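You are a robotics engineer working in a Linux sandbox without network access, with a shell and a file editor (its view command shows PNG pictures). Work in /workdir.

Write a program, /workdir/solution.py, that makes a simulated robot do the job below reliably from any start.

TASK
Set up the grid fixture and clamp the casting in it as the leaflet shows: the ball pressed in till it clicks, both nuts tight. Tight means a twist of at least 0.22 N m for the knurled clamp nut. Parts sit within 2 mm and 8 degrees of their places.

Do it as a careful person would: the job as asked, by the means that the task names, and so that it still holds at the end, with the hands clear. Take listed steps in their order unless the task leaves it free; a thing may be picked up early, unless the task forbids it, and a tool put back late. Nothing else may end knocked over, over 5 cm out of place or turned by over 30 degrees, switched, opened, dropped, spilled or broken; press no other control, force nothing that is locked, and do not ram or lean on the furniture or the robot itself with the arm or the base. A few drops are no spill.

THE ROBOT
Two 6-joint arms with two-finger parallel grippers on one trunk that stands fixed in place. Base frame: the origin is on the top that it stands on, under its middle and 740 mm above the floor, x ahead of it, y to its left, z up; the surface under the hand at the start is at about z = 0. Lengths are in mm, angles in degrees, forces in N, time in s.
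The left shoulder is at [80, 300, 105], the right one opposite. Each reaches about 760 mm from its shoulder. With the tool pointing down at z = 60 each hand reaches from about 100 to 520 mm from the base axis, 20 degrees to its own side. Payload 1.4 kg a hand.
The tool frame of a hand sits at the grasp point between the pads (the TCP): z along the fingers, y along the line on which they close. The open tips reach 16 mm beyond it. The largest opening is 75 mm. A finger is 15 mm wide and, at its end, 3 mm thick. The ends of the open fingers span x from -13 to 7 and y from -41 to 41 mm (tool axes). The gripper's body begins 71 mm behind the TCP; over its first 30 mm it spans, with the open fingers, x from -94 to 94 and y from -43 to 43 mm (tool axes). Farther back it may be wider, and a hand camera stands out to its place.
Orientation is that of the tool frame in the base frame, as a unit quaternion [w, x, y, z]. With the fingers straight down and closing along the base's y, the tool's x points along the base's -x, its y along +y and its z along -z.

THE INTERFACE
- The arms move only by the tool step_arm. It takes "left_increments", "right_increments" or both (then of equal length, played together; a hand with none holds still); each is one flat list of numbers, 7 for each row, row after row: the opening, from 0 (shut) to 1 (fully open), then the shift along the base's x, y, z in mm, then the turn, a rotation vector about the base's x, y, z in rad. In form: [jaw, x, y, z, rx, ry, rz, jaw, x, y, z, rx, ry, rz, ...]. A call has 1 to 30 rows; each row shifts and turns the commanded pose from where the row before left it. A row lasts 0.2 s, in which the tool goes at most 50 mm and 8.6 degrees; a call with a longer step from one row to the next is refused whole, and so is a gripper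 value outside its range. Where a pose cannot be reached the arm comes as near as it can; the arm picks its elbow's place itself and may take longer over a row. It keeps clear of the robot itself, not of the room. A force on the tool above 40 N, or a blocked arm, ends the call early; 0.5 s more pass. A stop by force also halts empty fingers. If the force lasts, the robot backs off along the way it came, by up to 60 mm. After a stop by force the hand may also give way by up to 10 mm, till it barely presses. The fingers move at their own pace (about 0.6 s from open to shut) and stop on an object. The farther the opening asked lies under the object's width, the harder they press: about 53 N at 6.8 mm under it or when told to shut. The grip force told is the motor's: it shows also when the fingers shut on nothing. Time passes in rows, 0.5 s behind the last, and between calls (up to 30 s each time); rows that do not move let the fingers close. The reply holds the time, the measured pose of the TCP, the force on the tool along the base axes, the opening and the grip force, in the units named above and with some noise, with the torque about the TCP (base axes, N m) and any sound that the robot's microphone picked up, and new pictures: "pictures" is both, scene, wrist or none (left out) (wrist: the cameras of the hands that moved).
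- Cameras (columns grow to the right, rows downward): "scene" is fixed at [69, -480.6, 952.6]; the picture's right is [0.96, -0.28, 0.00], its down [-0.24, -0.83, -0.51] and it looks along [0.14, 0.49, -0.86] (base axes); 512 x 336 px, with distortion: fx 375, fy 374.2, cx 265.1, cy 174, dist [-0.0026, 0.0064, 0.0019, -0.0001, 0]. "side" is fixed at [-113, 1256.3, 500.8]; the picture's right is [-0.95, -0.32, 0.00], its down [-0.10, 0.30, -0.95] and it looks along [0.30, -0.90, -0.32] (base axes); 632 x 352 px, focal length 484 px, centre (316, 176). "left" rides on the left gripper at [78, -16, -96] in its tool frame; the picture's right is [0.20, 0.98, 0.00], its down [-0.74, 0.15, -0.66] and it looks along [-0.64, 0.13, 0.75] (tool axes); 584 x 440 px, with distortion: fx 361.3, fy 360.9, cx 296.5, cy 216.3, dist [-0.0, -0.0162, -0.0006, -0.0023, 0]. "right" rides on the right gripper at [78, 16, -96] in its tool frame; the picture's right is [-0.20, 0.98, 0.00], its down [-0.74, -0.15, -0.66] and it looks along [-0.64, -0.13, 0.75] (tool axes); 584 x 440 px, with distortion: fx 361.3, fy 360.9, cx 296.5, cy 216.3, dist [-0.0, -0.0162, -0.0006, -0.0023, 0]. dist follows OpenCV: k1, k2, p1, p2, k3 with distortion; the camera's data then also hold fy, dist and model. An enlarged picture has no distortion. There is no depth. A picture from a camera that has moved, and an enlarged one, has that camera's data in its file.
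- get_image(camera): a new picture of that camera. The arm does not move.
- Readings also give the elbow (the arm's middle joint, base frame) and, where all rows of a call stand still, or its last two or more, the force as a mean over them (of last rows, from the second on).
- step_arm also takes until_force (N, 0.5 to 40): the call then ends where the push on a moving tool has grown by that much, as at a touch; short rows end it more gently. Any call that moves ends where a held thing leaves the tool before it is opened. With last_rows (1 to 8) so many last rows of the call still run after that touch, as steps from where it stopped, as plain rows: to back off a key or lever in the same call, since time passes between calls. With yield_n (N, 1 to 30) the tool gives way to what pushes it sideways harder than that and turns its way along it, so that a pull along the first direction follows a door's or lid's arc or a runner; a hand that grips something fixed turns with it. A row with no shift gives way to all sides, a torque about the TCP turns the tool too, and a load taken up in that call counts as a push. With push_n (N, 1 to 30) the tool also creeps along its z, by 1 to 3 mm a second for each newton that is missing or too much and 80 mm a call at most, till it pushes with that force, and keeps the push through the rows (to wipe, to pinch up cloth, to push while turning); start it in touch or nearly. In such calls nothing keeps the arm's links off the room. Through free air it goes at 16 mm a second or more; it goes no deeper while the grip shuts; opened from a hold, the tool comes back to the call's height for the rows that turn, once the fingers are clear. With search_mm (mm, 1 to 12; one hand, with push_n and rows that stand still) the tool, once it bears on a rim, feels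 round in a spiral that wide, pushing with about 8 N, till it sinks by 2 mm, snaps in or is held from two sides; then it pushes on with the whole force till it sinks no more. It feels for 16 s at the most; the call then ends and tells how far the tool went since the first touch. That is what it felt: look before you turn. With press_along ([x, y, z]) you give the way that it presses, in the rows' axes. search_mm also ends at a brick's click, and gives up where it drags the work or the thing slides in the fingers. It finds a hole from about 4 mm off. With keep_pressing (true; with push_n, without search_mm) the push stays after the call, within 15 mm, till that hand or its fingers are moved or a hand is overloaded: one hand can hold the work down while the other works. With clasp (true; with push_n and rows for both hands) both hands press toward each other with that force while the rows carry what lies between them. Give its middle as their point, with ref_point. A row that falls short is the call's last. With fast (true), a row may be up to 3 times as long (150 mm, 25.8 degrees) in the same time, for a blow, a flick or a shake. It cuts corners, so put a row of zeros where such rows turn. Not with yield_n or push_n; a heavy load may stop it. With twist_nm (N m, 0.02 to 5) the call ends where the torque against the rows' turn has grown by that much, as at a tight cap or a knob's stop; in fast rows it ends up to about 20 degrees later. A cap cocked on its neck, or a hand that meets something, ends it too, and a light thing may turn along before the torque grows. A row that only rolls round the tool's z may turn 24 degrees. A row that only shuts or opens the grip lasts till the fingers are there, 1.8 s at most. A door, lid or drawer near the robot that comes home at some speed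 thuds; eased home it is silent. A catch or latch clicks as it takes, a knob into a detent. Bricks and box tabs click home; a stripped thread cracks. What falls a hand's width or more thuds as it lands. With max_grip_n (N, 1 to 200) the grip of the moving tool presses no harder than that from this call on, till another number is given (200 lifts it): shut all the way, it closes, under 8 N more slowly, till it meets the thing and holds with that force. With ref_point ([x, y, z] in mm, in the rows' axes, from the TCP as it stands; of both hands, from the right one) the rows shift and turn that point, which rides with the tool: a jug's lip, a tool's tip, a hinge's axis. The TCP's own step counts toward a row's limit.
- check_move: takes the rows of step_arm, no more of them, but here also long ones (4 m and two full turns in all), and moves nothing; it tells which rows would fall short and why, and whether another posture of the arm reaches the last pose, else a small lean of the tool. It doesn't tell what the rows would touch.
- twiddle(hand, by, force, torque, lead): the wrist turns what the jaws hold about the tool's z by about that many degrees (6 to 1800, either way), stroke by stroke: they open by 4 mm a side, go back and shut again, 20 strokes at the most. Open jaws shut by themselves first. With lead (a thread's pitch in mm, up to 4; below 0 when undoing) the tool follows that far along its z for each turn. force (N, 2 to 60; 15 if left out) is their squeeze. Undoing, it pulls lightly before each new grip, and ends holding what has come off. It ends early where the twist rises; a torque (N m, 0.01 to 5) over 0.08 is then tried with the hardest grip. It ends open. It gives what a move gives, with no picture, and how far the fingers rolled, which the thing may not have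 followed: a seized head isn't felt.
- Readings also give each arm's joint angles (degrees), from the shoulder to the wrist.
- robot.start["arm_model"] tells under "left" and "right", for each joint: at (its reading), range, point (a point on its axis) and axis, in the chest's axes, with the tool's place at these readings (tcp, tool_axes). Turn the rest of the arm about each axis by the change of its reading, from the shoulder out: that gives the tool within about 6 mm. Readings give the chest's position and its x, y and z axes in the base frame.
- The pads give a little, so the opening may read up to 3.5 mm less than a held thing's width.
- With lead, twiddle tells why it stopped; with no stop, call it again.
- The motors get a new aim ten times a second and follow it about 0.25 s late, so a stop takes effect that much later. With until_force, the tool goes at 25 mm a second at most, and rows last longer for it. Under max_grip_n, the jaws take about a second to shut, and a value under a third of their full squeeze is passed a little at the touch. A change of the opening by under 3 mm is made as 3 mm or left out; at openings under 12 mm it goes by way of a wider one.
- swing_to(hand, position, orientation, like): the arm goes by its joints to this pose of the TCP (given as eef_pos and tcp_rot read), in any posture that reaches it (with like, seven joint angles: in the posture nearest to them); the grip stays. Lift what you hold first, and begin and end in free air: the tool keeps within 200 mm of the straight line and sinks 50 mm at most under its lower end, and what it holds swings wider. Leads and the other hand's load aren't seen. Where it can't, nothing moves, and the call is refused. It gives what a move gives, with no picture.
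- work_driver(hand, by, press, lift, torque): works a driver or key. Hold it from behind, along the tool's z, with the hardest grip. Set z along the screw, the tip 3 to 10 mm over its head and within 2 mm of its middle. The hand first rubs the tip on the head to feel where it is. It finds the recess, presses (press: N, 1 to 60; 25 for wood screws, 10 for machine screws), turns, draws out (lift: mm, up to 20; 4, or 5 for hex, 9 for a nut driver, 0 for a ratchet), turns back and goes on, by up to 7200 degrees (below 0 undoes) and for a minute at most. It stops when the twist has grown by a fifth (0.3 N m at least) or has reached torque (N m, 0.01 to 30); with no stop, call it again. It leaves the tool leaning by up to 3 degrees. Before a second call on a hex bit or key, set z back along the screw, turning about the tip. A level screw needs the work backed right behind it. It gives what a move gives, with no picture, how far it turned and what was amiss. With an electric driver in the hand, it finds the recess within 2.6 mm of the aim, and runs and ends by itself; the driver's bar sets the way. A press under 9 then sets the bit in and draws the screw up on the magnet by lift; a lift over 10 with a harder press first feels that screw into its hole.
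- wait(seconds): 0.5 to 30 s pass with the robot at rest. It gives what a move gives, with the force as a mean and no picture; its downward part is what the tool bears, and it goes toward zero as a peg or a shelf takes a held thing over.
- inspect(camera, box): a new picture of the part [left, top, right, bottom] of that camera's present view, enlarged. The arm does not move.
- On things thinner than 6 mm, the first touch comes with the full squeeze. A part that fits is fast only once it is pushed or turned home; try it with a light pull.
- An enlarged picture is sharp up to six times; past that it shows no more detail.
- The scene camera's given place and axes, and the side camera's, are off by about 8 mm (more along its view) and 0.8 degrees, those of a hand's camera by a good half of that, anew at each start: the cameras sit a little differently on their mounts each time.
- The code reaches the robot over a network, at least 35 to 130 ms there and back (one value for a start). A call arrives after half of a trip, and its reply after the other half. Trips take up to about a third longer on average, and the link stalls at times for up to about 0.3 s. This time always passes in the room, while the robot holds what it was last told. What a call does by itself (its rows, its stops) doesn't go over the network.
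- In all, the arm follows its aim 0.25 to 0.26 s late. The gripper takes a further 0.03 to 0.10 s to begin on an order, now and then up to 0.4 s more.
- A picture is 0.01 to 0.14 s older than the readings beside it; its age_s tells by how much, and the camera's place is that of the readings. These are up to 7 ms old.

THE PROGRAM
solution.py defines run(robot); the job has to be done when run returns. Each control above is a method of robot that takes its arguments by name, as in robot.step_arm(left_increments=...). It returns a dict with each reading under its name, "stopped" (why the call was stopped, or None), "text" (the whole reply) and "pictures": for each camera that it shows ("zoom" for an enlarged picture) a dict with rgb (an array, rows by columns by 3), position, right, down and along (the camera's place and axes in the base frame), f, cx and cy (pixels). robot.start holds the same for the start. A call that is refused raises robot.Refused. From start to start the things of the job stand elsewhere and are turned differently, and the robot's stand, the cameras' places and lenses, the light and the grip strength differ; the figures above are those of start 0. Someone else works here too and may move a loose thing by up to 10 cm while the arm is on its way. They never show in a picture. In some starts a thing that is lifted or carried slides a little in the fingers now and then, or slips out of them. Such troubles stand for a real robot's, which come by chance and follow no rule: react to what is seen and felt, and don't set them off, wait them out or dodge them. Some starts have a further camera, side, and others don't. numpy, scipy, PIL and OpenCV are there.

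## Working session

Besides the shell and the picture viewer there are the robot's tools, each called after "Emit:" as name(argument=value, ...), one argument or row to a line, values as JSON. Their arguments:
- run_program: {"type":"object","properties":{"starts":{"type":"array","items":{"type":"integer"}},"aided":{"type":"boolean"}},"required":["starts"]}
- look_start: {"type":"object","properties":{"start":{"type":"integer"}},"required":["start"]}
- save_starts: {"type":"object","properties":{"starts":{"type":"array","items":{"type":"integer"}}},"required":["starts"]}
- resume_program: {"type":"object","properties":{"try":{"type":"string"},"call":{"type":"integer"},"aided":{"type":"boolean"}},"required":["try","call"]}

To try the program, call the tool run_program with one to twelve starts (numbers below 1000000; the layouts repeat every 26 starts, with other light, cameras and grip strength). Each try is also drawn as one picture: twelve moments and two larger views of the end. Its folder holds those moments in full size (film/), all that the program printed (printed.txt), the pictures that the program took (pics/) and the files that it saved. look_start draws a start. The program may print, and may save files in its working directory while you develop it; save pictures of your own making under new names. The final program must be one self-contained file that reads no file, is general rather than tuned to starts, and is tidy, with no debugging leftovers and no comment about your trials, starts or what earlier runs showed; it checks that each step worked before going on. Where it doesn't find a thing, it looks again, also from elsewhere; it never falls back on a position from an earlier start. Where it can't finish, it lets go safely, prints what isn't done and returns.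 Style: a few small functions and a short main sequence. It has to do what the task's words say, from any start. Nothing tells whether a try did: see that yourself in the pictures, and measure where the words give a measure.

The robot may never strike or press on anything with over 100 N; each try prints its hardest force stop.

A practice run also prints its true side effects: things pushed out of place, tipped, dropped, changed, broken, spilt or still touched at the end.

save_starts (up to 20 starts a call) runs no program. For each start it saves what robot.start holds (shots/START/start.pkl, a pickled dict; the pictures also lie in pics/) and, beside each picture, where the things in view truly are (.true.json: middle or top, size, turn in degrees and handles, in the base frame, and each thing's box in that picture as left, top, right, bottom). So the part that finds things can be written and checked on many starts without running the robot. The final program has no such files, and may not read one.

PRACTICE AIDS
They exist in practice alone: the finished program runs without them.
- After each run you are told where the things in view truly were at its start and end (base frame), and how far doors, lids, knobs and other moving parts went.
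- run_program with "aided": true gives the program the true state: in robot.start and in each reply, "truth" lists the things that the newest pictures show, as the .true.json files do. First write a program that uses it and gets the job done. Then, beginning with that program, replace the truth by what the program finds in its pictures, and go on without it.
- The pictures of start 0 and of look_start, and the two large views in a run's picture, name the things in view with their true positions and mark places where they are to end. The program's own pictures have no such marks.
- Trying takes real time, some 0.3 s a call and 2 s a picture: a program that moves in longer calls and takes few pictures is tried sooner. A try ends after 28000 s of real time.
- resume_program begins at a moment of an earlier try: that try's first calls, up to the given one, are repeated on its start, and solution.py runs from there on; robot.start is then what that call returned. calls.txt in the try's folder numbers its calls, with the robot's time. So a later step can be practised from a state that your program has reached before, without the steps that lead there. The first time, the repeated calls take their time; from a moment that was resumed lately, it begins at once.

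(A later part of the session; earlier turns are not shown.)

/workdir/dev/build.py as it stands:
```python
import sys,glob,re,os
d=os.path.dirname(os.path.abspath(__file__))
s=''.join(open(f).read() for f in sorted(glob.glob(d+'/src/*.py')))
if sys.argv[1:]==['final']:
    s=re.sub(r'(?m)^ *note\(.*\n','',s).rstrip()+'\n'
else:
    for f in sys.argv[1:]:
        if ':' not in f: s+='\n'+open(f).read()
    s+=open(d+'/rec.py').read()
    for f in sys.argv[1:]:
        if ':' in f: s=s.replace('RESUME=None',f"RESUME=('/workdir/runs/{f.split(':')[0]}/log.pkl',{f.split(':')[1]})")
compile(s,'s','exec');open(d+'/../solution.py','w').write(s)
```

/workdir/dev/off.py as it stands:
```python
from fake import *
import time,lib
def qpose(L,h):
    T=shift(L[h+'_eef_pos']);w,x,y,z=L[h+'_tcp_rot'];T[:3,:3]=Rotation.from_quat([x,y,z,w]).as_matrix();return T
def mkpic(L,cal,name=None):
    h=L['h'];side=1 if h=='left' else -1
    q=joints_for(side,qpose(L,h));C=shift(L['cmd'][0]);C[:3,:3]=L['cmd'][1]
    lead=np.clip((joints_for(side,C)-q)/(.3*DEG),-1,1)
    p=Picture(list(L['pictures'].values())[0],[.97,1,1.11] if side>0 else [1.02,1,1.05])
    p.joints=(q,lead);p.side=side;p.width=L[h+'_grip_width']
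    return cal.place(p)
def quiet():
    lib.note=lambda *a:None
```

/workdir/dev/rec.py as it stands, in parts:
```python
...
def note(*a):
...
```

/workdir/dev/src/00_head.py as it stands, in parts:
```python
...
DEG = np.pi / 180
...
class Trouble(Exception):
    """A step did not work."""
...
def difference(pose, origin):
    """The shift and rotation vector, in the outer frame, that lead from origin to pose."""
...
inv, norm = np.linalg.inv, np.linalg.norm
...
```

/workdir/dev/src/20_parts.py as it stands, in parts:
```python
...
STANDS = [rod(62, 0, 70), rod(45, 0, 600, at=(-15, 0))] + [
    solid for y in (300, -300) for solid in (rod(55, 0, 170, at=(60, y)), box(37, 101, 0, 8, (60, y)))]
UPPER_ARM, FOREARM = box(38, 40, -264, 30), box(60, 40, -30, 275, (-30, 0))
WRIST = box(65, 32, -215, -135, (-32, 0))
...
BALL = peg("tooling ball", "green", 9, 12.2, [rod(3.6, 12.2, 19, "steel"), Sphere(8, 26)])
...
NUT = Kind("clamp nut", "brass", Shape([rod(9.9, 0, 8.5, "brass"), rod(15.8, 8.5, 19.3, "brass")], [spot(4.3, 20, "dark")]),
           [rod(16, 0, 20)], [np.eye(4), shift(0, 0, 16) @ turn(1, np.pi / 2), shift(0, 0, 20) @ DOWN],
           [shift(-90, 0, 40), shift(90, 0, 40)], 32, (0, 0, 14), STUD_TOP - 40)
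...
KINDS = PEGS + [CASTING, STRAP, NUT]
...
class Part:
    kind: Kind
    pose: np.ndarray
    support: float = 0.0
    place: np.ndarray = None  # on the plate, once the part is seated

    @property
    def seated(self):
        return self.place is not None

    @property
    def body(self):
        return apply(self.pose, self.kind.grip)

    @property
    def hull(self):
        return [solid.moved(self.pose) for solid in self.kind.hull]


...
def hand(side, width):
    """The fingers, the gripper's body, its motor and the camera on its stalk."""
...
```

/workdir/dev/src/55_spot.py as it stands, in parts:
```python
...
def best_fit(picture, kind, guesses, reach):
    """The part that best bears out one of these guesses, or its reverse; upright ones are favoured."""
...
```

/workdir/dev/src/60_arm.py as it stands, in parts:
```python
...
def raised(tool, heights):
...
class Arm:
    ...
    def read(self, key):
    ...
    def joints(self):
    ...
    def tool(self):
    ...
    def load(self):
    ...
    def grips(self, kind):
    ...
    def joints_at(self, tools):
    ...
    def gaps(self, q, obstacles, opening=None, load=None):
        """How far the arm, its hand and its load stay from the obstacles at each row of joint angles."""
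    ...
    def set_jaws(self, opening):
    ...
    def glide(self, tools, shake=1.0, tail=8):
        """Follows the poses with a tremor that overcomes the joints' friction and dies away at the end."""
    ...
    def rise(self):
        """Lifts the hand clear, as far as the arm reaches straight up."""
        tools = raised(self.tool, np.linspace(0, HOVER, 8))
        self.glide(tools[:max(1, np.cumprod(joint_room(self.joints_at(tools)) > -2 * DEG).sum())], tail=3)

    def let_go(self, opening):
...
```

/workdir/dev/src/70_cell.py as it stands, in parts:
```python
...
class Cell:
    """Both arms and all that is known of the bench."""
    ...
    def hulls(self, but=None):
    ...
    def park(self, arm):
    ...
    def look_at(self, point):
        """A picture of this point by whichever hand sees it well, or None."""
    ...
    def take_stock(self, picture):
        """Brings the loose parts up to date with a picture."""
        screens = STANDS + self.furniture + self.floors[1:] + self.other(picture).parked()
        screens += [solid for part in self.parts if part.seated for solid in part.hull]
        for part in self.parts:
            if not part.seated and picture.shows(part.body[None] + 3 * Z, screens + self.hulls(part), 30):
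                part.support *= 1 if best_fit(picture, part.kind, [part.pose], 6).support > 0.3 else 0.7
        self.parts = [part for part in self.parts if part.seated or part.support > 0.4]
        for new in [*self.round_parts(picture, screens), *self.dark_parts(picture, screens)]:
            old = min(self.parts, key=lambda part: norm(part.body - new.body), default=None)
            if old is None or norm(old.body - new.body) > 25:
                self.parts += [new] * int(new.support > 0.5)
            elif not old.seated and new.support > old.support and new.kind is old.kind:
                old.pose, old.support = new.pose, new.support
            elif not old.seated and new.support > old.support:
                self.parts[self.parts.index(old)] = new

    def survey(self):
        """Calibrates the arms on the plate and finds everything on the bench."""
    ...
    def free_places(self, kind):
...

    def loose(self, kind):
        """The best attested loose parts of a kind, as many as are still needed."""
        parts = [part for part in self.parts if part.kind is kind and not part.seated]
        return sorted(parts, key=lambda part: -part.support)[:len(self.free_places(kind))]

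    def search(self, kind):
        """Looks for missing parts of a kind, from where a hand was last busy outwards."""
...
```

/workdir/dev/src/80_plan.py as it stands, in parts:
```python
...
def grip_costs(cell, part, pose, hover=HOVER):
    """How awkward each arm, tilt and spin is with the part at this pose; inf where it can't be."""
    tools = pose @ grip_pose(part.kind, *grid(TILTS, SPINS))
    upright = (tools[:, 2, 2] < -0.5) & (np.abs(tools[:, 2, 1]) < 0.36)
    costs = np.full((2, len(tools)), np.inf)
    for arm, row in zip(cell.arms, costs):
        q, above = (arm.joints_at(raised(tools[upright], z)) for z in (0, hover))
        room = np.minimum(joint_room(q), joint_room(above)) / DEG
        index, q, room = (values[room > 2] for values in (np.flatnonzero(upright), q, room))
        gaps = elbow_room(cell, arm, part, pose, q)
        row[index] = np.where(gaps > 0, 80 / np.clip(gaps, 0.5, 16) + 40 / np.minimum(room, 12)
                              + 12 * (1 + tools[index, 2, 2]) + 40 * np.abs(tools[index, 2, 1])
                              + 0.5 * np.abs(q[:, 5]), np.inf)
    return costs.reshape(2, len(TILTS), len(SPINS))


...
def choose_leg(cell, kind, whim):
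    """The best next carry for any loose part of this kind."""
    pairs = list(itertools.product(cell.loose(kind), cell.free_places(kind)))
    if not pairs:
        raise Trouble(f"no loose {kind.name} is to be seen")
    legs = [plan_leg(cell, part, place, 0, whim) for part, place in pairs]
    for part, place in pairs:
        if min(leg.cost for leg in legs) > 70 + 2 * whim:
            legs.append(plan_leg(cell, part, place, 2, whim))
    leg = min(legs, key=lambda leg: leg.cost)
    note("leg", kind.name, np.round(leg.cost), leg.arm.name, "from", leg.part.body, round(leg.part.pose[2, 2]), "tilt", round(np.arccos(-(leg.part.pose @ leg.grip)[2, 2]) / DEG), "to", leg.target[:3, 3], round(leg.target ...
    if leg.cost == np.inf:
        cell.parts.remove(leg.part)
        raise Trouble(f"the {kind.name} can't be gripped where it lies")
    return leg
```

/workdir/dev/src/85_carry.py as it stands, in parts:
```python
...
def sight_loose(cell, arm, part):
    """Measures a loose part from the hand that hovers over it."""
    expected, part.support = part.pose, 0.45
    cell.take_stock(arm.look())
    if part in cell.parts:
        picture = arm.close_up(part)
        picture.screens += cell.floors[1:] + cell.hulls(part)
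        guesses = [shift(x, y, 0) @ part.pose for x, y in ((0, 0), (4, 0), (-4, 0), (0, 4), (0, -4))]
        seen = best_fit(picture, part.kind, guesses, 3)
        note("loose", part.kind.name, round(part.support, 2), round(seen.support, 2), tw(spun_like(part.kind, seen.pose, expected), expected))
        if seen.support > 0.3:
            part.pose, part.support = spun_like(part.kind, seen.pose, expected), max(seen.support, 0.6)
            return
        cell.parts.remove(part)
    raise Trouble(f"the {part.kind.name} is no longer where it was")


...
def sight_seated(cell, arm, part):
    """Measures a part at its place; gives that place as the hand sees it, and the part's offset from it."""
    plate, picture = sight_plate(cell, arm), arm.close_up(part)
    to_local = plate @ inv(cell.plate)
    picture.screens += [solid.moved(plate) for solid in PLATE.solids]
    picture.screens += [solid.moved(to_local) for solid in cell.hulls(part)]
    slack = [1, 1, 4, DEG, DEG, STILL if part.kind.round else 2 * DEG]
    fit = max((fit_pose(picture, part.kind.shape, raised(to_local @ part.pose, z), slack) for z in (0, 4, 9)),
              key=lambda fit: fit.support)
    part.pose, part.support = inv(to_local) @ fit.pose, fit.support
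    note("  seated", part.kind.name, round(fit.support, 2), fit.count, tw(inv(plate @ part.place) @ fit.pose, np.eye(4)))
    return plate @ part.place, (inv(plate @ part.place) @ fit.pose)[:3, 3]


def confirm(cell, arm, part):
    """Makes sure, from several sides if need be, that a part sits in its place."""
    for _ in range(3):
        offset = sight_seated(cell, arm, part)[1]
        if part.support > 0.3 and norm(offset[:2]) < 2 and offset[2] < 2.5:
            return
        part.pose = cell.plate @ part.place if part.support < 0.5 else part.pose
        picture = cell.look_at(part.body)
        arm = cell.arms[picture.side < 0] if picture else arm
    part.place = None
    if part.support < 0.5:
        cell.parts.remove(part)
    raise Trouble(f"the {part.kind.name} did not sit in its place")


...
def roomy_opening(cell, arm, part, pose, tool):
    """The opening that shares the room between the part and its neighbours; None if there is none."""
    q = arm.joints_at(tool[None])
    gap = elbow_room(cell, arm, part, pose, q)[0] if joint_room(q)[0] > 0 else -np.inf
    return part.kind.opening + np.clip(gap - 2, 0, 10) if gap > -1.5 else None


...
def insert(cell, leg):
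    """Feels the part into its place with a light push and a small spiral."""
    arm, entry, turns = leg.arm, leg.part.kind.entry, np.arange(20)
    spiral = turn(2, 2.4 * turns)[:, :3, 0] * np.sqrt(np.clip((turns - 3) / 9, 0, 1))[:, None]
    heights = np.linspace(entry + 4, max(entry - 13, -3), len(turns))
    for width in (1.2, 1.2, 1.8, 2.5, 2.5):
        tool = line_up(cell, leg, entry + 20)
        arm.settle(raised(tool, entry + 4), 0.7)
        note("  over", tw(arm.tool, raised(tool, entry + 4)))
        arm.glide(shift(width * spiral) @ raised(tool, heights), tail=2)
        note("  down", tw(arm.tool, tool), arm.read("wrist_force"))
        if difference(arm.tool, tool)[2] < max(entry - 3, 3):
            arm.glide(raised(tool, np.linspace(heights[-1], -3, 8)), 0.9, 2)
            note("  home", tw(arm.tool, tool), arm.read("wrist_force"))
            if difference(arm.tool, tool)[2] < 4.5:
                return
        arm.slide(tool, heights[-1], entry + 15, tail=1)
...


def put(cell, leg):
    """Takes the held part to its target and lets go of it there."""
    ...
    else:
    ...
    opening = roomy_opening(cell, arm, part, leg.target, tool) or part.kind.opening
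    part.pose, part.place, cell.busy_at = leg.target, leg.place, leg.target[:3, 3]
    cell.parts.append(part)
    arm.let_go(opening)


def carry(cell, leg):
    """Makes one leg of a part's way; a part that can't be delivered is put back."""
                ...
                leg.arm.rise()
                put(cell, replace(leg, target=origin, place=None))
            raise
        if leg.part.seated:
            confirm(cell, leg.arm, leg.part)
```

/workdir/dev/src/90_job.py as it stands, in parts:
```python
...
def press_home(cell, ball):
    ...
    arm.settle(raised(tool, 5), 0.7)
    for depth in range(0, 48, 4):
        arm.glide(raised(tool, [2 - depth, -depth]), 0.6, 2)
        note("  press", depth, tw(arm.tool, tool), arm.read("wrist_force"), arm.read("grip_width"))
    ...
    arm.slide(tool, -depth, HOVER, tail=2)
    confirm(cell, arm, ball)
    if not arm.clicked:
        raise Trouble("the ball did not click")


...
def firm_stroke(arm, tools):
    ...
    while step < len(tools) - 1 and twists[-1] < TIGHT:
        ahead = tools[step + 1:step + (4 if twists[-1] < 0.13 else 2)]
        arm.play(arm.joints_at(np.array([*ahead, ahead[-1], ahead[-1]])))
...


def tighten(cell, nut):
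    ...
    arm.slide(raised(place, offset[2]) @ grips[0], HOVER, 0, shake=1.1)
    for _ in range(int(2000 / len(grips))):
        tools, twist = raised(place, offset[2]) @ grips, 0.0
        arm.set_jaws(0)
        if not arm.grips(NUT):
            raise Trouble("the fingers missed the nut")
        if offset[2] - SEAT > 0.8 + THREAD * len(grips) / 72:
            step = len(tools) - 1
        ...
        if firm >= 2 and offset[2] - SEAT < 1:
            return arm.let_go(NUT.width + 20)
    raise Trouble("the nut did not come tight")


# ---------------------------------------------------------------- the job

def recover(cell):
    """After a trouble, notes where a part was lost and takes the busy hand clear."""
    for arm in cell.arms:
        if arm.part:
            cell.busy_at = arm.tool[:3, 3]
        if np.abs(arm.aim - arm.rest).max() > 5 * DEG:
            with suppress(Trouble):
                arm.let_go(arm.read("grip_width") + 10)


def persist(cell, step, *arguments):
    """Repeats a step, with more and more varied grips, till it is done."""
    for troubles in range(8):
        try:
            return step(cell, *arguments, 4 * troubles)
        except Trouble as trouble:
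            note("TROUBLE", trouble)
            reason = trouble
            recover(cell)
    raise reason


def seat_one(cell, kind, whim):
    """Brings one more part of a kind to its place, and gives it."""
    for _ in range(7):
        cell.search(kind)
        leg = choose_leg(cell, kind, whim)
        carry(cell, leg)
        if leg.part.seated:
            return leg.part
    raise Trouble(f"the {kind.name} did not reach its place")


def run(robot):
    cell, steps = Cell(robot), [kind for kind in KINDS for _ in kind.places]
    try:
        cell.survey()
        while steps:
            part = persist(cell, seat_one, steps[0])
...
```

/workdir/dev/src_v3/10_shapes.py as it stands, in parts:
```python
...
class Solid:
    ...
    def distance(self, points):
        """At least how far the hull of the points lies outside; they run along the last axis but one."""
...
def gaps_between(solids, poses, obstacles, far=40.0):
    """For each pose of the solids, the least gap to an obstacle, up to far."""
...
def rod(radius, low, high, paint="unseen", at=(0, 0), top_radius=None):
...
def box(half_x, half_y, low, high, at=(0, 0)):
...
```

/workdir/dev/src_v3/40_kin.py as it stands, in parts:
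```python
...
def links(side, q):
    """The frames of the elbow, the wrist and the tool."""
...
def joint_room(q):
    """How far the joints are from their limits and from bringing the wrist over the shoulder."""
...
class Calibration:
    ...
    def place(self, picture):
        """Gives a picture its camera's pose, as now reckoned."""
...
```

Emit:
run_program(
  starts=[1],
)

```text
start 1: the program ran to its end; ended at 26 s after 333 calls; force stops 0; side effects: none; picture: runs/024_start1/film.png
truly, at the start (base frame, mm): yellow rest pad middle [471.0, 132.0, 14.0], turned -147.0 degrees; yellow rest pad middle [447.0, 271.0, 11.0], turned -112.0 degrees; yellow rest pad middle [232.0, 205.0, 14.0], turned 47.0 degrees; blue locating pin middle [328.0, 427.0, 21.0], turned -89.0 degrees; blue locating pin middle [215.0, 325.0, 21.0], turned 108.0 degrees; red heel post middle [236.0, 137.0, 22.0], turned -90.0 degrees; red heel post middle [422.0, 225.0, 22.0], turned 171.0 degrees; bearing cover casting middle [419.0, -295.0, 13.0], turned 133.0 degrees; black strap clamp middle [146.0, -206.0, 6.0], turned -61.0 degrees; black strap clamp middle [184.0, 53.0, 6.0], turned 42.0 degrees; green tooling ball middle [331.0, 143.0, 9.0], turned -156.0 degrees; knurled clamp nut middle [162.0, -281.0, 10.0], turned -103.0 degrees; knurled clamp nut middle [336.0, -461.0, 10.0], turned -135.0 degrees; locator block middle [330.0, 260.0, 9.0], turned -90.0 degrees; fixture leaflet middle [604.0, 80.0, 133.0], turned -91.0 degrees
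truly, at the end (base frame, mm): yellow rest pad middle [471.0, 132.0, 14.0], turned -147.0 degrees; yellow rest pad middle [447.0, 271.0, 11.0], turned -112.0 degrees; yellow rest pad middle [232.0, 205.0, 14.0], turned 47.0 degrees; blue locating pin middle [328.0, 427.0, 21.0], turned -89.0 degrees; blue locating pin middle [215.0, 325.0, 21.0], turned 108.0 degrees; red heel post middle [236.0, 137.0, 22.0], turned -90.0 degrees; red heel post middle [422.0, 225.0, 22.0], turned 171.0 degrees; bearing cover casting middle [419.0, -295.0, 13.0], turned 133.0 degrees; black strap clamp middle [146.0, -206.0, 6.0], turned -61.0 degrees; black strap clamp middle [184.0, 53.0, 6.0], turned 42.0 degrees; green tooling ball middle [331.0, 143.0, 9.0], turned -156.0 degrees; knurled clamp nut middle [162.0, -281.0, 10.0], turned -103.0 degrees; knurled clamp nut middle [336.0, -461.0, 10.0], turned -135.0 degrees; locator block middle [330.0, 260.0, 9.0], turned -90.0 degrees
calls 333 real 50 cpu 1
```

```bash
cd /workdir/dev; cat > t46.py <<'EOF'
from off import *
import re
D=pickle.load(open('../runs/024_start1/probe.pkl','rb'))
print(D[0][3][:600]);print(D[5][3][:600])
for j in range(3):
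    print('family',j)
    bad=[(g.round(),re.findall(r'row (\d): ([^;)]*)',t)[-1:]) for jj,q,g,t in D if jj==j and 'meet' in t]
    ok=[g for jj,q,g,t in D if jj==j and 'meet' not in t]
    print(' bad',sorted([(int(g[j]),int(np.delete(g,j).min())) for g,_ in bad])[::-1][:40])
    print(' ok',sorted([int(g[j]) for g in ok]))
EOF
python3 t46.py
```

```text
every row is in reach
right hand would fall short: row 4 (row 4: the arm would meet the robot's body; short by 21.0 mm and 6.0 degrees; no clear posture reaches the last pose from here; it does with the tool turned by [-14.0, 2.0, -4.0] degrees about the base axes)
family 0
 bad [(25, 29), (25, 27), (22, 18), (21, 21), (15, 22), (11, 15), (9, 13), (4, 1), (1, -2)]
 ok [1, 2, 5, 5, 5, 5, 5, 6, 6, 6, 6, 8, 8, 8, 8, 9, 9, 9, 9, 10, 10, 11, 12, 12, 12, 12, 13, 13, 13, 14, 14, 14, 14, 15, 15, 16, 16, 17, 17, 17, 18, 18, 18, 18, 19, 19, 20, 20, 21, 21, 21, 22, 22, 22, 23, 24, 24, 25, 25, 25, 25, 26, 26, 26, 27, 27, 27, 27, 28, 28, 29, 29, 29, 29, 29, 29, 30, 30, 30, 31, 32, 32, 32, 32, 33, 34, 34, 35, 35, 36, 36, 37, 37, 40, 41, 41, 43, 43, 43, 44, 44]
family 1
 bad [(29, 25), (27, 25), (24, 35), (23, 22), (21, 21), (18, 22), (15, 20), (15, 11), (13, 38), (13, 9), (12, 17), (11, 55), (5, 13), (2, 2), (1, 4)]
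 ok [1, 1, 2, 2, 4, 4, 5, 6, 6, 6, 7, 7, 8, 8, 9, 9, 9, 10, 10, 10, 10, 10, 10, 11, 11, 12, 14, 14, 14, 14, 17, 19, 19, 19, 22, 23, 24, 24, 24, 24, 25, 25, 26, 26, 26, 27, 28, 28, 28, 28, 28, 28, 29, 29, 29, 31, 31, 32, 32, 33, 33, 33, 34, 34, 34, 35, 35, 35, 36, 36, 36, 36, 37, 37, 37, 37, 37, 37, 38, 38, 39, 39, 40, 40, 40, 40, 40, 40, 41, 42, 42, 43, 43, 43, 44]
family 2
 bad [(44, 54), (40, 80), (40, 80), (39, 80), (38, 80), (38, 80), (37, 80), (37, 80), (36, 80), (36, 80), (35, 80), (30, 80), (30, 80), (28, 80), (26, 80), (24, 80), (24, 80), (20, 80), (17, 80), (17, 80), (17, 53), (16, 80), (16, 80), (15, 80), (12, 80), (12, 80), (10, 42), (6, 75), (5, 80), (5, 50), (4, 80), (1, 64)]
 ok [1, 1, 2, 2, 2, 3, 4, 5, 5, 6, 6, 6, 6, 7, 7, 7, 8, 8, 8, 8, 11, 11, 11, 12, 12, 12, 12, 12, 13, 13, 14, 15, 15, 17, 17, 18, 18, 20, 20, 20, 21, 21, 21, 21, 22, 22, 22, 22, 22, 23, 25, 25, 25, 26, 26, 26, 29, 29, 30, 30, 32, 35, 36, 36, 36, 36, 37, 37, 37, 38, 38, 38, 39, 41, 43, 43, 44, 44]
```

```bash
cd /workdir/dev; cat > t47.py <<'EOF'
from off import *
import re
D=pickle.load(open('../runs/024_start1/probe.pkl','rb'))
for j,q,g,t in D:
    if 'meet' in t and (j==2 or g[j]>10):
        el,wr,T=links(-1,q);rows=re.findall(r'row (\d): the arm would meet the robot.s body; short by ([\d.]+)',t)
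        S=hand(-1,75)
        gg=[gaps_between([s],T[None],STANDS[:2] if j==2 else STANDS[4:],99)[0] for s in S]
        gu=[gaps_between([s],(inv(el)@T)[None],[UPPER_ARM],99)[0] for s in S]
        print(j,g.round(),rows,(q/DEG).round(),'tcp',T[:3,3].round(),'wrist',wr[:3,3].round(),np.argmin(gg),np.argmin(gu))
EOF
python3 t47.py | cut -c1-170 | head -60
```

```text
0 [11 15 43] [('4', '16.0')] [ 82. -36. 141.  64. -14.  43.] tcp [   9. -163.   82.] wrist [  79. -171.  238.] 8 8
0 [21 21 80] [('4', '5.0')] [  37.   -9.  137.   77.  -32. -115.] tcp [ 128. -182.   39.] wrist [ 202. -193.  194.] 0 8
0 [15 22 37] [('4', '23.0')] [119.  -9. 129.  72. -26. -47.] tcp [ -46. -197.   67.] wrist [ -39. -120.  222.] 11 11
0 [25 27 50] [('4', '71.0')] [ 97.  -9. 154.  49. -57.  79.] tcp [-117. -195.   75.] wrist [  42. -152.  126.] 8 8
0 [25 29 35] [('4', '20.0')] [ 94. -18. 149.  25.  52.   9.] tcp [173. -94.  57.] wrist [  47. -108.  173.] 11 10
0 [22 18 25] [('4', '50.0')] [ 98.  -8. 138.  66. -26. -71.] tcp [   8. -178.   24.] wrist [  34. -113.  181.] 0 1
1 [41 23 22] [('3', '29.0')] [ 93.  15. 141.  62. -50.  81.] tcp [-103. -161.   51.] wrist [  50. -102.  104.] 7 7
1 [ 9 13 79] [('4', '4.0')] [ 31. -27. 146.  65.  -2.  77.] tcp [ 136. -199.   35.] wrist [ 179. -229.  199.] 4 8
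1 [20 15 80] [('4', '13.0')] [-36.  31. 127.  77.   9.  32.] tcp [ 127. -353.   20.] wrist [ 257. -444.   86.] 4 11
1 [11 15 43] [('4', '16.0')] [ 82. -36. 141.  64. -14.  43.] tcp [   9. -163.   82.] wrist [  79. -171.  238.] 8 8
1 [21 21 80] [('4', '5.0')] [  37.   -9.  137.   77.  -32. -115.] tcp [ 128. -182.   39.] wrist [ 202. -193.  194.] 0 8
1 [25 27 50] [('4', '71.0')] [ 97.  -9. 154.  49. -57.  79.] tcp [-117. -195.   75.] wrist [  42. -152.  126.] 8 8
1 [25 29 35] [('4', '20.0')] [ 94. -18. 149.  25.  52.   9.] tcp [173. -94.  57.] wrist [  47. -108.  173.] 11 10
1 [17 12 22] [('4', '29.0')] [126. -22. 149.  54.  22. -58.] tcp [  65. -142.   35.] wrist [ -28. -177.  176.] 0 8
1 [22 18 25] [('4', '50.0')] [ 98.  -8. 138.  66. -26. -71.] tcp [   8. -178.   24.] wrist [  34. -113.  181.] 0 1
1 [38 13 80] [('4', '22.0')] [-52. -47. 159.  45.   9. -80.] tcp [ 103. -467.   31.] wrist [ 124. -382.  179.] 8 9
1 [37 24 35] [('3', '24.0')] [122.  13. 136.  66. -21.  62.] tcp [ -84. -251.   20.] wrist [ -54. -117.  124.] 8 5
1 [55 11 80] [('4', '30.0')] [ 64. -41. 160.  22.  31.  15.] tcp [ 214. -159.   35.] wrist [ 119. -177.  178.] 11 10
2 [80 80 17] [('3', '107.0')] [123.  15. 124.   9. -41. 108.] tcp [-272.  -43.   72.] wrist [-120.  -20.  150.] 9 0
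2 [80 80 17] [('3', '72.0')] [124.  -9. 154. -14. -14.  14.] tcp [-158.  -63.   15.] wrist [ -65. -112.  151.] 8 0
2 [80 80 20] [('3', '6.0')] [126.   5.  91.  66.  -7.  49.] tcp [-183.  -58.  167.] wrist [-127.  -44.  329.] 8 0
2 [80 80 24] [('4', '87.0')] [115.  27.  84.  48. -20. -67.] tcp [-151.  112.   76.] wrist [-114.   79.  241.] 11 0
2 [80 75  6] [('4', '125.0')] [128.  -0. 127.  59.   2. -75.] tcp [-36. -98.  34.] wrist [ -90. -107.  198.] 7 0
2 [80 80  5] [('4', '20.0')] [ 87.  19. 132. -17.   4. 106.] tcp [ 57. 164.   9.] wrist [ 80.  32. 118.] 8 0
2 [80 80 30] [('4', '156.0')] [101.  40.  88.  34. -48.  41.] tcp [-165.  106.   43.] wrist [-24. 136. 138.] 10 0
2 [80 50  5] [('3', '107.0')] [120.  23. 127.  63. -37.  94.] tcp [-159. -192.   12.] wrist [-71. -77. 104.] 9 0
2 [57 54 44] [('3', '19.0')] [129. -29. 134.  35. -14.   2.] tcp [-136. -122.  120.] wrist [ -60. -150.  272.] 8 11
2 [80 80 26] [('4', '139.0')] [119.  23.  94.  27.  31. -78.] tcp [-62. 178. 129.] wrist [-140.   63.  230.] 10 0
2 [80 80 16] [('4', '74.0')] [106.  35. 108.  -2.  39. -63.] tcp [ 59. 185.  10.] wrist [-56.  99. 104.] 10 0
2 [80 80 12] [('3', '34.0')] [119. -12. 119.  57. -17.  76.] tcp [-148. -105.  136.] wrist [-54. -90. 279.] 8 0
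2 [53 66 17] [('4', '120.0')] [125.  -6. 114.  78.  -6.  23.] tcp [ -70. -175.  118.] wrist [ -75. -109.  276.] 8 11
2 [80 80 39] [('3', '84.0')] [125. -19. 132.  26. -44.   3.] tcp [-192. -140.  137.] wrist [ -72. -109.  255.] 9 11
2 [80 80 12] [('3', '86.0')] [123.  10. 112.  81. -52.  71.] tcp [-201. -185.  162.] wrist [-90. -67. 221.] 9 0
2 [80 80 40] [('4', '102.0')] [116.  21.  80.  38. -31. -62.] tcp [-211.  130.  168.] wrist [-124.   73.  305.] 9 0
2 [80 80 15] [('4', '99.0')] [115.  24.  78.  63. -24.  -6.] tcp [-165.   33.  120.] wrist [-108.   62.  280.] 10 0
2 [80 80 37] [('3', '49.0')] [125.  21.  77.  62.  15.  70.] tcp [-183.   61.  142.] wrist [-162.   22.  308.] 8 0
2 [80 80 16] [('4', '66.0')] [ 84.  28. 106.  17. -42. -91.] tcp [ 33. 179.  14.] wrist [104.  96. 147.] 8 0
2 [80 80 24] [('4', '198.0')] [127.  -8. 131.   1.   5.  21.] tcp [-183.   17.  115.] wrist [-113.  -74.  243.] 8 0
2 [80 80 38] [('4', '192.0')] [127.  27.  80.  38.  13. -59.] tcp [-186.  146.  128.] wrist [-202.   45.  266.] 11 0
2 [80 80 37] [('3', '53.0')] [123. -20. 129.  26. -29. 103.] tcp [-218.  -90.  196.] wrist [ -67. -106.  277.] 9 0
2 [80 80 40] [('4', '9.0')] [102.  36. 101.   1. -31.  66.] tcp [-166.  169.   28.] wrist [-33. 127. 129.] 9 0
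2 [77 42 10] [('3', '62.0')] [106.  -6. 148.  33. -55.  99.] tcp [-153. -139.   82.] wrist [   6. -108.  140.] 8 7
2 [80 80 36] [('4', '230.0')] [119.  26.  93.  48. -41.  94.] tcp [-267.   -2.  108.] wrist [-131.   45.  202.] 9 0
2 [80 80  4] [('4', '46.0')] [109.  14.  93.  17.  16.  20.] tcp [-75. 192. 174.] wrist [-68.  77. 302.] 9 0
2 [80 80 36] [('3', '67.0')] [128. -29. 150.   9. -15.  68.] tcp [-187. -121.  104.] wrist [ -58. -151.  213.] 8 0
2 [80 80 38] [] [94. 40. 73. 33. 34. -9.] tcp [118. 223.  70.] wrist [ 23. 177. 206.] 11 0
2 [80 80 28] [('3', '68.0')] [128.  -6. 128.  50. -10.  58.] tcp [-137. -151.   55.] wrist [ -88. -110.  214.] 7 0
2 [80 80 30] [('3', '58.0')] [126.  -3. 112.  43. -26. -17.] tcp [-182.  -71.  126.] wrist [-111.  -65.  283.] 9 0
2 [80 80 35] [] [ 93.  34.  71.  49. -36. -33.] tcp [-41. 180. 104.] wrist [ 39. 151. 254.] 11 0
2 [64 70  1] [('4', '99.0')] [103. -33. 147.  23. -47. -39.] tcp [-92. -86. 107.] wrist [  22. -129.  228.] 7 10
```

```bash
cd /workdir/runs; grep -A22 "UNDO" 015_start0/notes.txt | sed -E 's/array//g' | cut -c1-125; grep -v -E "\] +(plate|sweep)" 023_start8/notes.txt | grep -E "TROUBLE|leg|down|press|seated (re|lo|he|to|ca|st)|held" | cut -c1-110 | awk '/down/ || /TROU/ || /press/ || /leg/' | head -70
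```

```text
[411 1180] UNDO
[413 1183] 442 [ 0.29 -0.76  0.79 -0.1  -0.15 -1.67] (([ 3.8, -0.8,  2.3]), ([-0.02,  0.1 , -0.13]), (30.3), ([ 0.19, -0.02, 
[414 1184] 444 [ 0.25 -1.13  0.75 -0.01 -0.12 -2.46] (([ 2.3, -0.3,  1.5]), ([-0.08,  0.09, -0.25]), (30.3), ([ 0.31, -0.13, 
[415 1185] 446 [ 0.45 -1.21  0.69 -0.03 -0.21 -3.2 ] (([ 3.2, -0.3,  1.3]), ([-0.12,  0.05, -0.33]), (30.3), ([ 0.4 , -0.13, 
[416 1186] 448 [ 0.85 -1.11  0.58  0.05 -0.19 -3.59] (([ 3.4, -0.7,  3.1]), ([ 0.01,  0.01, -0.4 ]), (30.3), ([ 0.44, -0.29, 
[417 1188] 450 [ 0.97 -1.21  0.58  0.14 -0.05 -3.98] (([ 2.3, -0.2,  2.3]), ([-0.1 ,  0.03, -0.41]), (30.3), ([ 0.5 , -0.51, 
[418 1189] 452 [ 0.96 -1.08  0.55  0.   -0.26 -4.26] (([ 3.4, -0.1,  2. ]), ([-0.18,  0.02, -0.46]), (30.3), ([ 0.49, -0.3 , 
[419 1190] 454 [ 0.97 -0.96  0.64 -0.02 -0.36 -3.97] (([2.9, 0. , 2.1]), ([-0.25, -0.06, -0.44]), (30.3), ([ 0.44, -0.19,  0.
[420 1191] 456 [ 0.97 -0.96  0.56  0.06 -0.33 -3.79] (([ 3.6, -1.2,  2.5]), ([-0.27, -0.08, -0.39]), (30.3), ([ 0.44, -0.26, 
[421 1193] 458 [ 0.89 -0.84  0.61  0.04 -0.31 -3.5 ] (([ 3.5, -1.5,  2.8]), ([-0.07,  0.1 , -0.41]), (30.3), ([ 0.38, -0.23, 
[422 1194] 460 [ 0.9  -0.81  0.67  0.01 -0.3  -3.09] (([ 3.7, -1.4,  0.3]), ([-0.21,  0.02, -0.37]), (30.3), ([ 0.31, -0.22, 
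[423 1195] 462 [ 1.05 -0.74  0.58 -0.02 -0.16 -3.24] (([2.8, 0.5, 0.9]), ([-0.38, -0.24, -0.29]), (30.3), ([ 0.28, -0.38,  0.
[424 1196] 464 [ 1.08 -0.71  0.6   0.05 -0.02 -3.16] (([ 3.3, -0.7,  2.6]), ([-0.43, -0.24, -0.31]), (30.3), ([ 0.27, -0.54, 
[425 1197] 466 [ 1.17 -0.42  0.56  0.01 -0.   -2.83] (([ 3.1, -0.5,  1.7]), ([-0.32, -0.12, -0.28]), (30.3), ([ 0.2 , -0.53, 
[426 1198] 468 [ 1.2  -0.31  0.55 -0.09 -0.22 -2.61] (([ 3.4, -0.5,  3.8]), ([-0.05,  0.  , -0.23]), (30.3), ([ 0.16, -0.28, 
[427 1200] 470 [ 1.2  -0.28  0.57  0.08 -0.05 -2.54] (([1.7, 0. , 1.3]), ([-0.37, -0.29, -0.24]), (30.3), ([ 0.18, -0.49,  0.
[428 1201] 472 [ 1.15 -0.17  0.62  0.05 -0.03 -2.32] (([2.2, 0.5, 2.1]), ([-0.32, -0.23, -0.16]), (30.3), ([ 0.14, -0.46,  0.
[429 1202] 474 [ 0.75 -0.18  0.46  0.1   0.13 -2.21] (([2.1, 0. , 1.7]), ([-0.45, -0.25, -0.19]), (30.3), ([ 0.15, -0.54,  0.
[430 1203] 476 [ 0.73  0.19  0.47  0.01 -0.1  -1.84] (([ 1.3, -0.3,  0.4]), ([ 0.07,  0.13, -0.18]), (30.3), ([ 0.08, -0.24, 
[431 1205] 478 [ 0.76  0.03  0.51  0.11 -0.16 -2.  ] (([1.8, 0.4, 1.5]), ([-0.31, -0.31, -0.14]), (30.3), ([ 0.14, -0.26,  0.
[93 0] leg rest pad 18.0 right from [ 251.31 -134.78   21.25] 1 tilt 5 to [ 395.95 -153.71   22.  ] 1 tilt 5
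[108 271]   down [ 1.72 -0.41 14.01  0.52 -1.22 -0.22] [-2.3 -0.5  2.5]
[116 299]   down [ 1.58  1.49 13.82  0.45 -1.09 -0.01] [ 1.2 -1.1  4.9]
[123 321]   down [ 0.95 -0.21  2.97 -0.09 -0.02 -0.23] [ 0.7  0.8 -0.3]
[128 0] leg rest pad 19.0 left from [401.5   92.43  21.06] 1 tilt 20 to [374.8  -90.05  22.  ] 1 tilt 20
[144 382]   down [ 0.04  0.2   2.31 -0.48 -0.22  0.04] [ 1.6 -2.7 -0.1]
[149 0] leg rest pad 21.0 right from [268.4   99.59  20.95] 1 tilt 25 to [ 459.57 -174.98   22.  ] 1 tilt 25
[166 448]   down [-0.12  0.01  4.54 -0.12 -0.34 -0.08] [-1.9 -0.3 -0.1]
[171 0] leg locating pin 20.0 right from [ 44.88 -99.79  20.9 ] 1 tilt 10 to [ 459.61 -132.56   22.  ] 1 tilt 
[186 505]   down [-0.23  0.45  4.82 -0.26 -0.47  0.03] [-1.4 -1.1 -0.3]
[191 0] leg locating pin 20.0 left from [387.07 175.74  20.36] 1 tilt 25 to [417.23 -90.09  22.  ] 1 tilt 25
[207 565]   down [ 0.57 -0.07 -0.03 -0.25  0.27 -0.1 ] [ 2.3 -2.5  1. ]
[212 0] leg heel post 19.0 right from [309.01 124.14  20.39] 1 tilt 15 to [ 501.95 -217.45   22.  ] 1 tilt 15
[230 634]   down [ 0.43 -0.77  2.41  0.19 -0.33 -0.27] [ 3.1 -0.2  0. ]
[235 0] leg heel post 22.0 left from [232.24 248.93  20.64] 1 tilt 30 to [332.42 -47.58  22.  ] 1 tilt 30
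[251 692]   down [ 0.61  0.44  4.52 -0.64 -0.46  0.26] [ 0.9 -0.5 -0.6]
[256 0] leg tooling ball 68.0 left from [522.23 -35.88   8.77] 0 tilt 34 to [ 226.25 -153.54    9.  ] 0 tilt 3
[269 739] leg tooling ball 34.0 right from [ 231.19 -158.49    9.  ] 0 tilt 35 to [ 438.29 -238.6    22.  ] 1 
[284 786]   down [ 2.08 -0.55  3.53 -0.01 -0.33 -0.47] [0.2 0.3 0. ]
[297 821]   press 0 [ 0.39  0.16  1.69  0.11 -0.01 -0.1 ] [0.8 0.8 0.1] 5.8
[298 823]   press 4 [ 1.64 -0.42  0.69  0.04 -0.39 -0.27] [1.5 0.7 1.4] 5.8
[299 824]   press 8 [ 1.85 -0.73  0.44 -0.1  -0.89 -0.4 ] [2.1 0.3 4.4] 5.8
[300 826]   press 12 [ 1.83 -0.59  0.07 -0.   -1.2  -0.39] [0.2 0.8 5.6] 5.8
[301 828]   press 16 [ 1.93 -1.45  0.   -0.17 -1.5  -0.51] [0.9 1.2 7.5] 5.8
[302 829]   press 20 [ 1.9  -0.98 -0.28 -0.12 -1.65 -0.48] [0.5 0.3 9.1] 5.8
[303 831]   press 24 [ 1.64 -0.85 -0.63 -0.13 -2.17 -0.45] [-5.3 -0.6  7.4] 5.8
[304 833]   press 28 [ 1.82 -0.75 -0.81 -0.14 -2.42 -0.44] [-0.5  0.5 12.5] 5.8
[305 834]   press 32 [ 1.76 -0.31 -0.99 -0.24 -2.63 -0.39] [-1.2  0.6 14. ] 5.8
[306 836]   press 36 [ 2.12 -0.09 -1.16 -0.35 -2.83 -0.42] [-0.6  0.9 14.9] 5.8
[307 838]   press 40 [ 1.39  0.26 -2.22 -0.71 -3.28 -0.35] [-5.3  0.6 13.3] 6.1
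[315 0] leg casting 26.0 right from [ 511.76 -498.11   15.94] 1 tilt 30 to [ 417.19 -132.51   36.  ] 1 tilt 30
[318 0] TROUBLE the casting is no longer where it was
[323 0] leg casting 22.0 right from [ 442.99 -532.55   15.74] 1 tilt 25 to [ 417.19 -132.51   36.  ] 1 tilt 25
[338 913]   down [-0.03 -0.3   3.51  0.07 -0.38 -0.14] [-2.8 -0.1 -6.1]
[343 0] leg strap clamp 21.0 right from [ 394.27 -347.64    6.51] 1 tilt 5 to [353.61 -68.81  43.  ] 1 tilt 5
[358 966]   down [-0.22  0.53 10.32 -0.3  -0.25 -0.15] [ 0.4  0.5 -1.1]
[363 0] leg strap clamp 53.0 right from [ 604.51 -350.74    6.27] 1 tilt 40 to [ 480.76 -196.22   43.  ] 1 til
[378 1020]   down [ 0.25  0.14 13.85  0.34 -0.37 -0.06] [-1.3  0.1 -1.2]
[403 0] leg clamp nut 18.0 right from [ 300.41 -287.61   13.29] 1 tilt 10 to [353.61 -68.81  62.  ] 1 tilt 10
[419 1108]   down [-0.08  0.34  0.88  0.16 -0.08  0.15] [3.  1.7 0.4]
[563 1455] leg clamp nut 22.0 right from [ 571.93 -113.82   13.99] 1 tilt 25 to [ 480.76 -196.22   62.  ] 1 ti
[578 1501]   down [ 0.35 -0.    0.41  0.02 -0.19 -0.1 ] [-0.1 -1.1  0.8]
```

```bash
cd /workdir/dev; cat > ed.py <<'EOF'
def sub(f,a,b):
    import glob
    f=glob.glob(f'/workdir/dev/src/{f}*')[0]
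    s=open(f).read();assert s.count(a)==1,(f,a,s.count(a));open(f,'w').write(s.replace(a,b))
EOF
python3 - <<'EOF'
from ed import sub
sub('20','(rod(55, 0, 170, at=(60, y))','(rod(75, 0, 170, at=(60, y))')
sub('20','box(38, 40, -264, 30)','box(60, 62, -264, 30)')
sub('20','''    place: np.ndarray = None  # on the plate, once the part is seated
''','''    place: np.ndarray = None  # on the plate, once the part is seated
    done: bool = False        # seen in its place, and pressed in or tightened if need be
''')
sub('60','''        self.glide(tools[:max(1, np.cumprod(joint_room(self.joints_at(tools)) > -2 * DEG).sum())], tail=3)''',
'''        room = joint_room(self.joints_at(tools))
        self.glide(tools[:max(1, np.cumprod(room >= min(room[0], DEG)).sum())], tail=3)''')
sub('80','np.where(gaps > 0, 80 / np.clip(gaps, 0.5, 16) + 40','np.where(gaps > -3, 80 / np.clip(gaps, 0.5, 16) - 40 * np.minimum(gaps, 0)\n                              + 40')
sub('80','''        cell.parts.remove(leg.part)
''','''        cell.busy_at = leg.part.body
        cell.parts.remove(leg.part)
''')
sub('80','''    pairs = list(itertools.product(cell.loose(kind), cell.free_places(kind)))
''','''    loose = cell.loose(kind)
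    astray = [part for part in loose if cell.floors[1].distance(part.body[None] * [1, 1, 0]) < 0]
    pairs = list(itertools.product(astray or loose, cell.free_places(kind)))
''')
sub('70','if old is None or norm(old.body - new.body) > 25:','if old is None or norm(old.body - new.body) > (17 if old.kind.round else 25):')
sub('85','for x, y in ((0, 0), (4, 0), (-4, 0), (0, 4), (0, -4))]','for x, y in itertools.product((0, -6, 6), repeat=2)]')
sub('85','seen = best_fit(picture, part.kind, guesses, 3)','seen = best_fit(picture, part.kind, guesses, 4)')
sub('85','np.clip(gap - 2, 0, 10) if gap > -1.5 else None','np.clip(gap - 2, -2, 10) if gap > -3.5 else None')
sub('85','(1.2, 1.2, 1.8, 2.5, 2.5)','(1.6, 2, 2.5, 3, 3.5)')
sub('85','if difference(arm.tool, tool)[2] < 4.5:','if difference(arm.tool, tool)[2] < 4.5 + 2 * (leg.part.kind is BALL):')
sub('85','''def confirm(cell, arm, part):
    """Makes sure, from several sides if need be, that a part sits in its place."""
    for _ in range(3):
        offset = sight_seated(cell, arm, part)[1]
        if part.support > 0.3 and norm(offset[:2]) < 2 and offset[2] < 2.5:
            return
        part.pose = cell.plate @ part.place if part.support < 0.5 else part.pose
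        picture = cell.look_at(part.body)
        arm = cell.arms[picture.side < 0] if picture else arm
    part.place = None
    if part.support < 0.5:
        cell.parts.remove(part)
    raise Trouble(f"the {part.kind.name} did not sit in its place")
''','''def sits_well(part, offset):
    return part.support > 0.3 and norm(offset[:2]) < 2 and offset[2] < (5 if part.kind is BALL else 2.5)


def confirm(cell, part, arm=None):
    """Makes sure, from several sides if need be, that a part sits in its place; if not, it counts as loose."""
    for _ in range(3):
        if not arm and (picture := cell.look_at(part.body)):
            arm = cell.arms[picture.side < 0]
        if arm and sits_well(part, sight_seated(cell, arm, part)[1]):
            part.done = part.kind not in (BALL, NUT)
            return
        arm = None
    part.place = None
    if part.support < 0.5:
        cell.parts.remove(part)
    raise Trouble(f"the {part.kind.name} did not sit in its place")
''')
sub('85','''    part.pose, part.support = inv(to_local) @ fit.pose, fit.support
''','''    part.pose, part.support = inv(to_local) @ fit.pose if fit.support > 0.45 else part.pose, fit.support
''')
sub('85','''    part.pose, part.place, cell.busy_at = leg.target, leg.place, leg.target[:3, 3]
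    cell.parts.append(part)
    arm.let_go(opening)
''','''    book(cell, leg)
    arm.let_go(opening)
''')
sub('85','''def put(cell, leg):''','''def book(cell, leg):
    """Notes that the part has left the hand and should now be at its target."""
    leg.part.pose, leg.part.place, cell.busy_at = leg.target, leg.place, leg.arm.tool[:3, 3]
    cell.parts.append(leg.part)
    leg.arm.part = None


def put(cell, leg):''')
sub('85','''                put(cell, replace(leg, target=origin, place=None))
            raise
        if leg.part.seated:
            confirm(cell, leg.arm, leg.part)
''','''                put(cell, replace(leg, target=origin, place=None))
            elif leg.arm.part and norm((leg.arm.tool - leg.target)[:2, 3]) < 25:
                book(cell, leg)
            raise
        if leg.part.seated:
            confirm(cell, leg.part, leg.arm)
''')
s=open('src/90_job.py').read()
s=s[:s.index('# ---------------------------------------------------------------- the job')]+'''# ---------------------------------------------------------------- the job

def recover(cell):
    """After a trouble, takes the busy hand clear and looks again at what it was working on."""
    for arm in cell.arms:
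        if arm.part:
            cell.busy_at = arm.tool[:3, 3]
        if arm.part or arm.gaps(arm.joints[None], cell.floors + cell.hulls()).min() < 25:
            with suppress(Trouble):
                arm.let_go(arm.read("grip_width") + 10)
    for part in cell.unfinished():
        with suppress(Trouble):
            confirm(cell, part)


def advance(cell, kind, whim):
    """Does the next thing that the parts of this kind need."""
    unfinished = cell.unfinished()
    if unfinished:
        (press_home if kind is BALL else tighten)(cell, unfinished[0])
    else:
        cell.search(kind)
        carry(cell, choose_leg(cell, kind, whim))


def fit_all(cell, kind):
    """Fits every part of a kind; after each trouble the grips are varied more."""
    troubles = []
    for _ in range(30):
        if len(troubles) < 10 and not cell.finished(kind):
            try:
                advance(cell, kind, 3 * len(troubles))
            except Trouble as trouble:
                note("TROUBLE", trouble)
                troubles.append(trouble)
                recover(cell)
    if not cell.finished(kind):
        raise troubles[-1] if troubles else Trouble(f"the {kind.name} did not reach its place")


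def run(robot):
    cell = Cell(robot)
    try:
        cell.survey()
        for kind in KINDS:
            fit_all(cell, kind)
        print("The fixture is set up and the casting is clamped.")
    except Trouble as trouble:
        print(f"Stopped: {trouble}. Not done:", ", ".join(kind.name for kind in KINDS if not cell.finished(kind)))
    for arm in cell.arms:
        with suppress(Trouble):
            cell.park(arm)
'''
open('src/90_job.py','w').write(s)
sub('70','''    def loose(self, kind):''','''    def unfinished(self):
        return [part for part in self.parts if part.seated and not part.done]

    def finished(self, kind):
        return sum(part.kind is kind and part.done for part in self.parts) == len(kind.places)

    def loose(self, kind):''')
sub('90','for depth in range(0, 48, 4):\n        arm.glide(raised(tool, [2 - depth, -depth]), 0.6, 2)','for depth in range(0, 90, 5):\n        arm.glide(raised(tool, [2.5 - depth, -depth]), 0.6, 2)')
sub('90','''    confirm(cell, arm, ball)
    if not arm.clicked:
        raise Trouble("the ball did not click")
''','''    confirm(cell, ball, arm)
    ball.done = any(arm.clicked for arm in cell.arms)
    if not ball.done:
        raise Trouble("the ball did not click")
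''')
sub('90','(4 if twists[-1] < 0.13 else 2)','(4 if max(twists[-3:]) < 0.13 else 2)')
sub('90','''    for _ in range(int(2000 / len(grips))):
        tools, twist = raised(place, offset[2]) @ grips, 0.0
        arm.set_jaws(0)
        if not arm.grips(NUT):
            raise Trouble("the fingers missed the nut")
''','''    for turns in np.arange(0, 12, len(grips) / 72):
        tools, twist = raised(place, offset[2]) @ grips, 0.0
        if turns > 3 and offset[2] > -0.5:
            nut.place = None
            raise Trouble("the nut did not take the thread")
        arm.set_jaws(0)
        if not arm.grips(NUT) or not sits_well(nut, offset):
            raise Trouble("the nut is not where it should be")
''')
sub('90','''            return arm.let_go(NUT.width + 20)''','''            nut.done = True
            return arm.rise()''')
EOF
python3 build.py; cat > sm.py <<'EOF'
"""Summary of runs: python3 sm.py 025"""
import sys,glob,re,numpy as np
for d in sorted(sum((glob.glob(f'/workdir/runs/{a}*') for a in sys.argv[1:]),[])):
    try: T=open(d+'/notes.txt').read().split('\n')
    except OSError: continue
    g=lambda p:[l for l in T if re.search(p,l)]
    sup=lambda p,i:[float(re.search(p+r'[a-z ]* ((?:-?[\d.]+ ?)+)',l).group(1).split()[i]) for l in g(p)]
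    tries=[];n=0
    for l in T:
        if ' down ' in l: n+=1
        if ' leg ' in l and n: tries.append(n);n=0
    tries.append(n)
    mn=lambda v:min(v) if v else None
    print(d[14:],'tries',''.join(map(str,tries)),'legs',len(g(r'\] leg')),'min loose',mn(sup(r'\] loose',1)),'held',mn(sup(r'\]   held',0)),'plate',mn(sup(r'\]   plate',0)),'seated',mn(sup(r'\]   seated',0)),'press',[l.split()[3] for l in g(' press ')][-1:],'stock',len(g(r'^   [a-z]')))
    for l in g(r'TROUBLE|REFUSED|Traceback|Error|no photo|heard: (?!snap)')[:12]: print('     ',l[:170])
EOF
```

```text
(no output)
```

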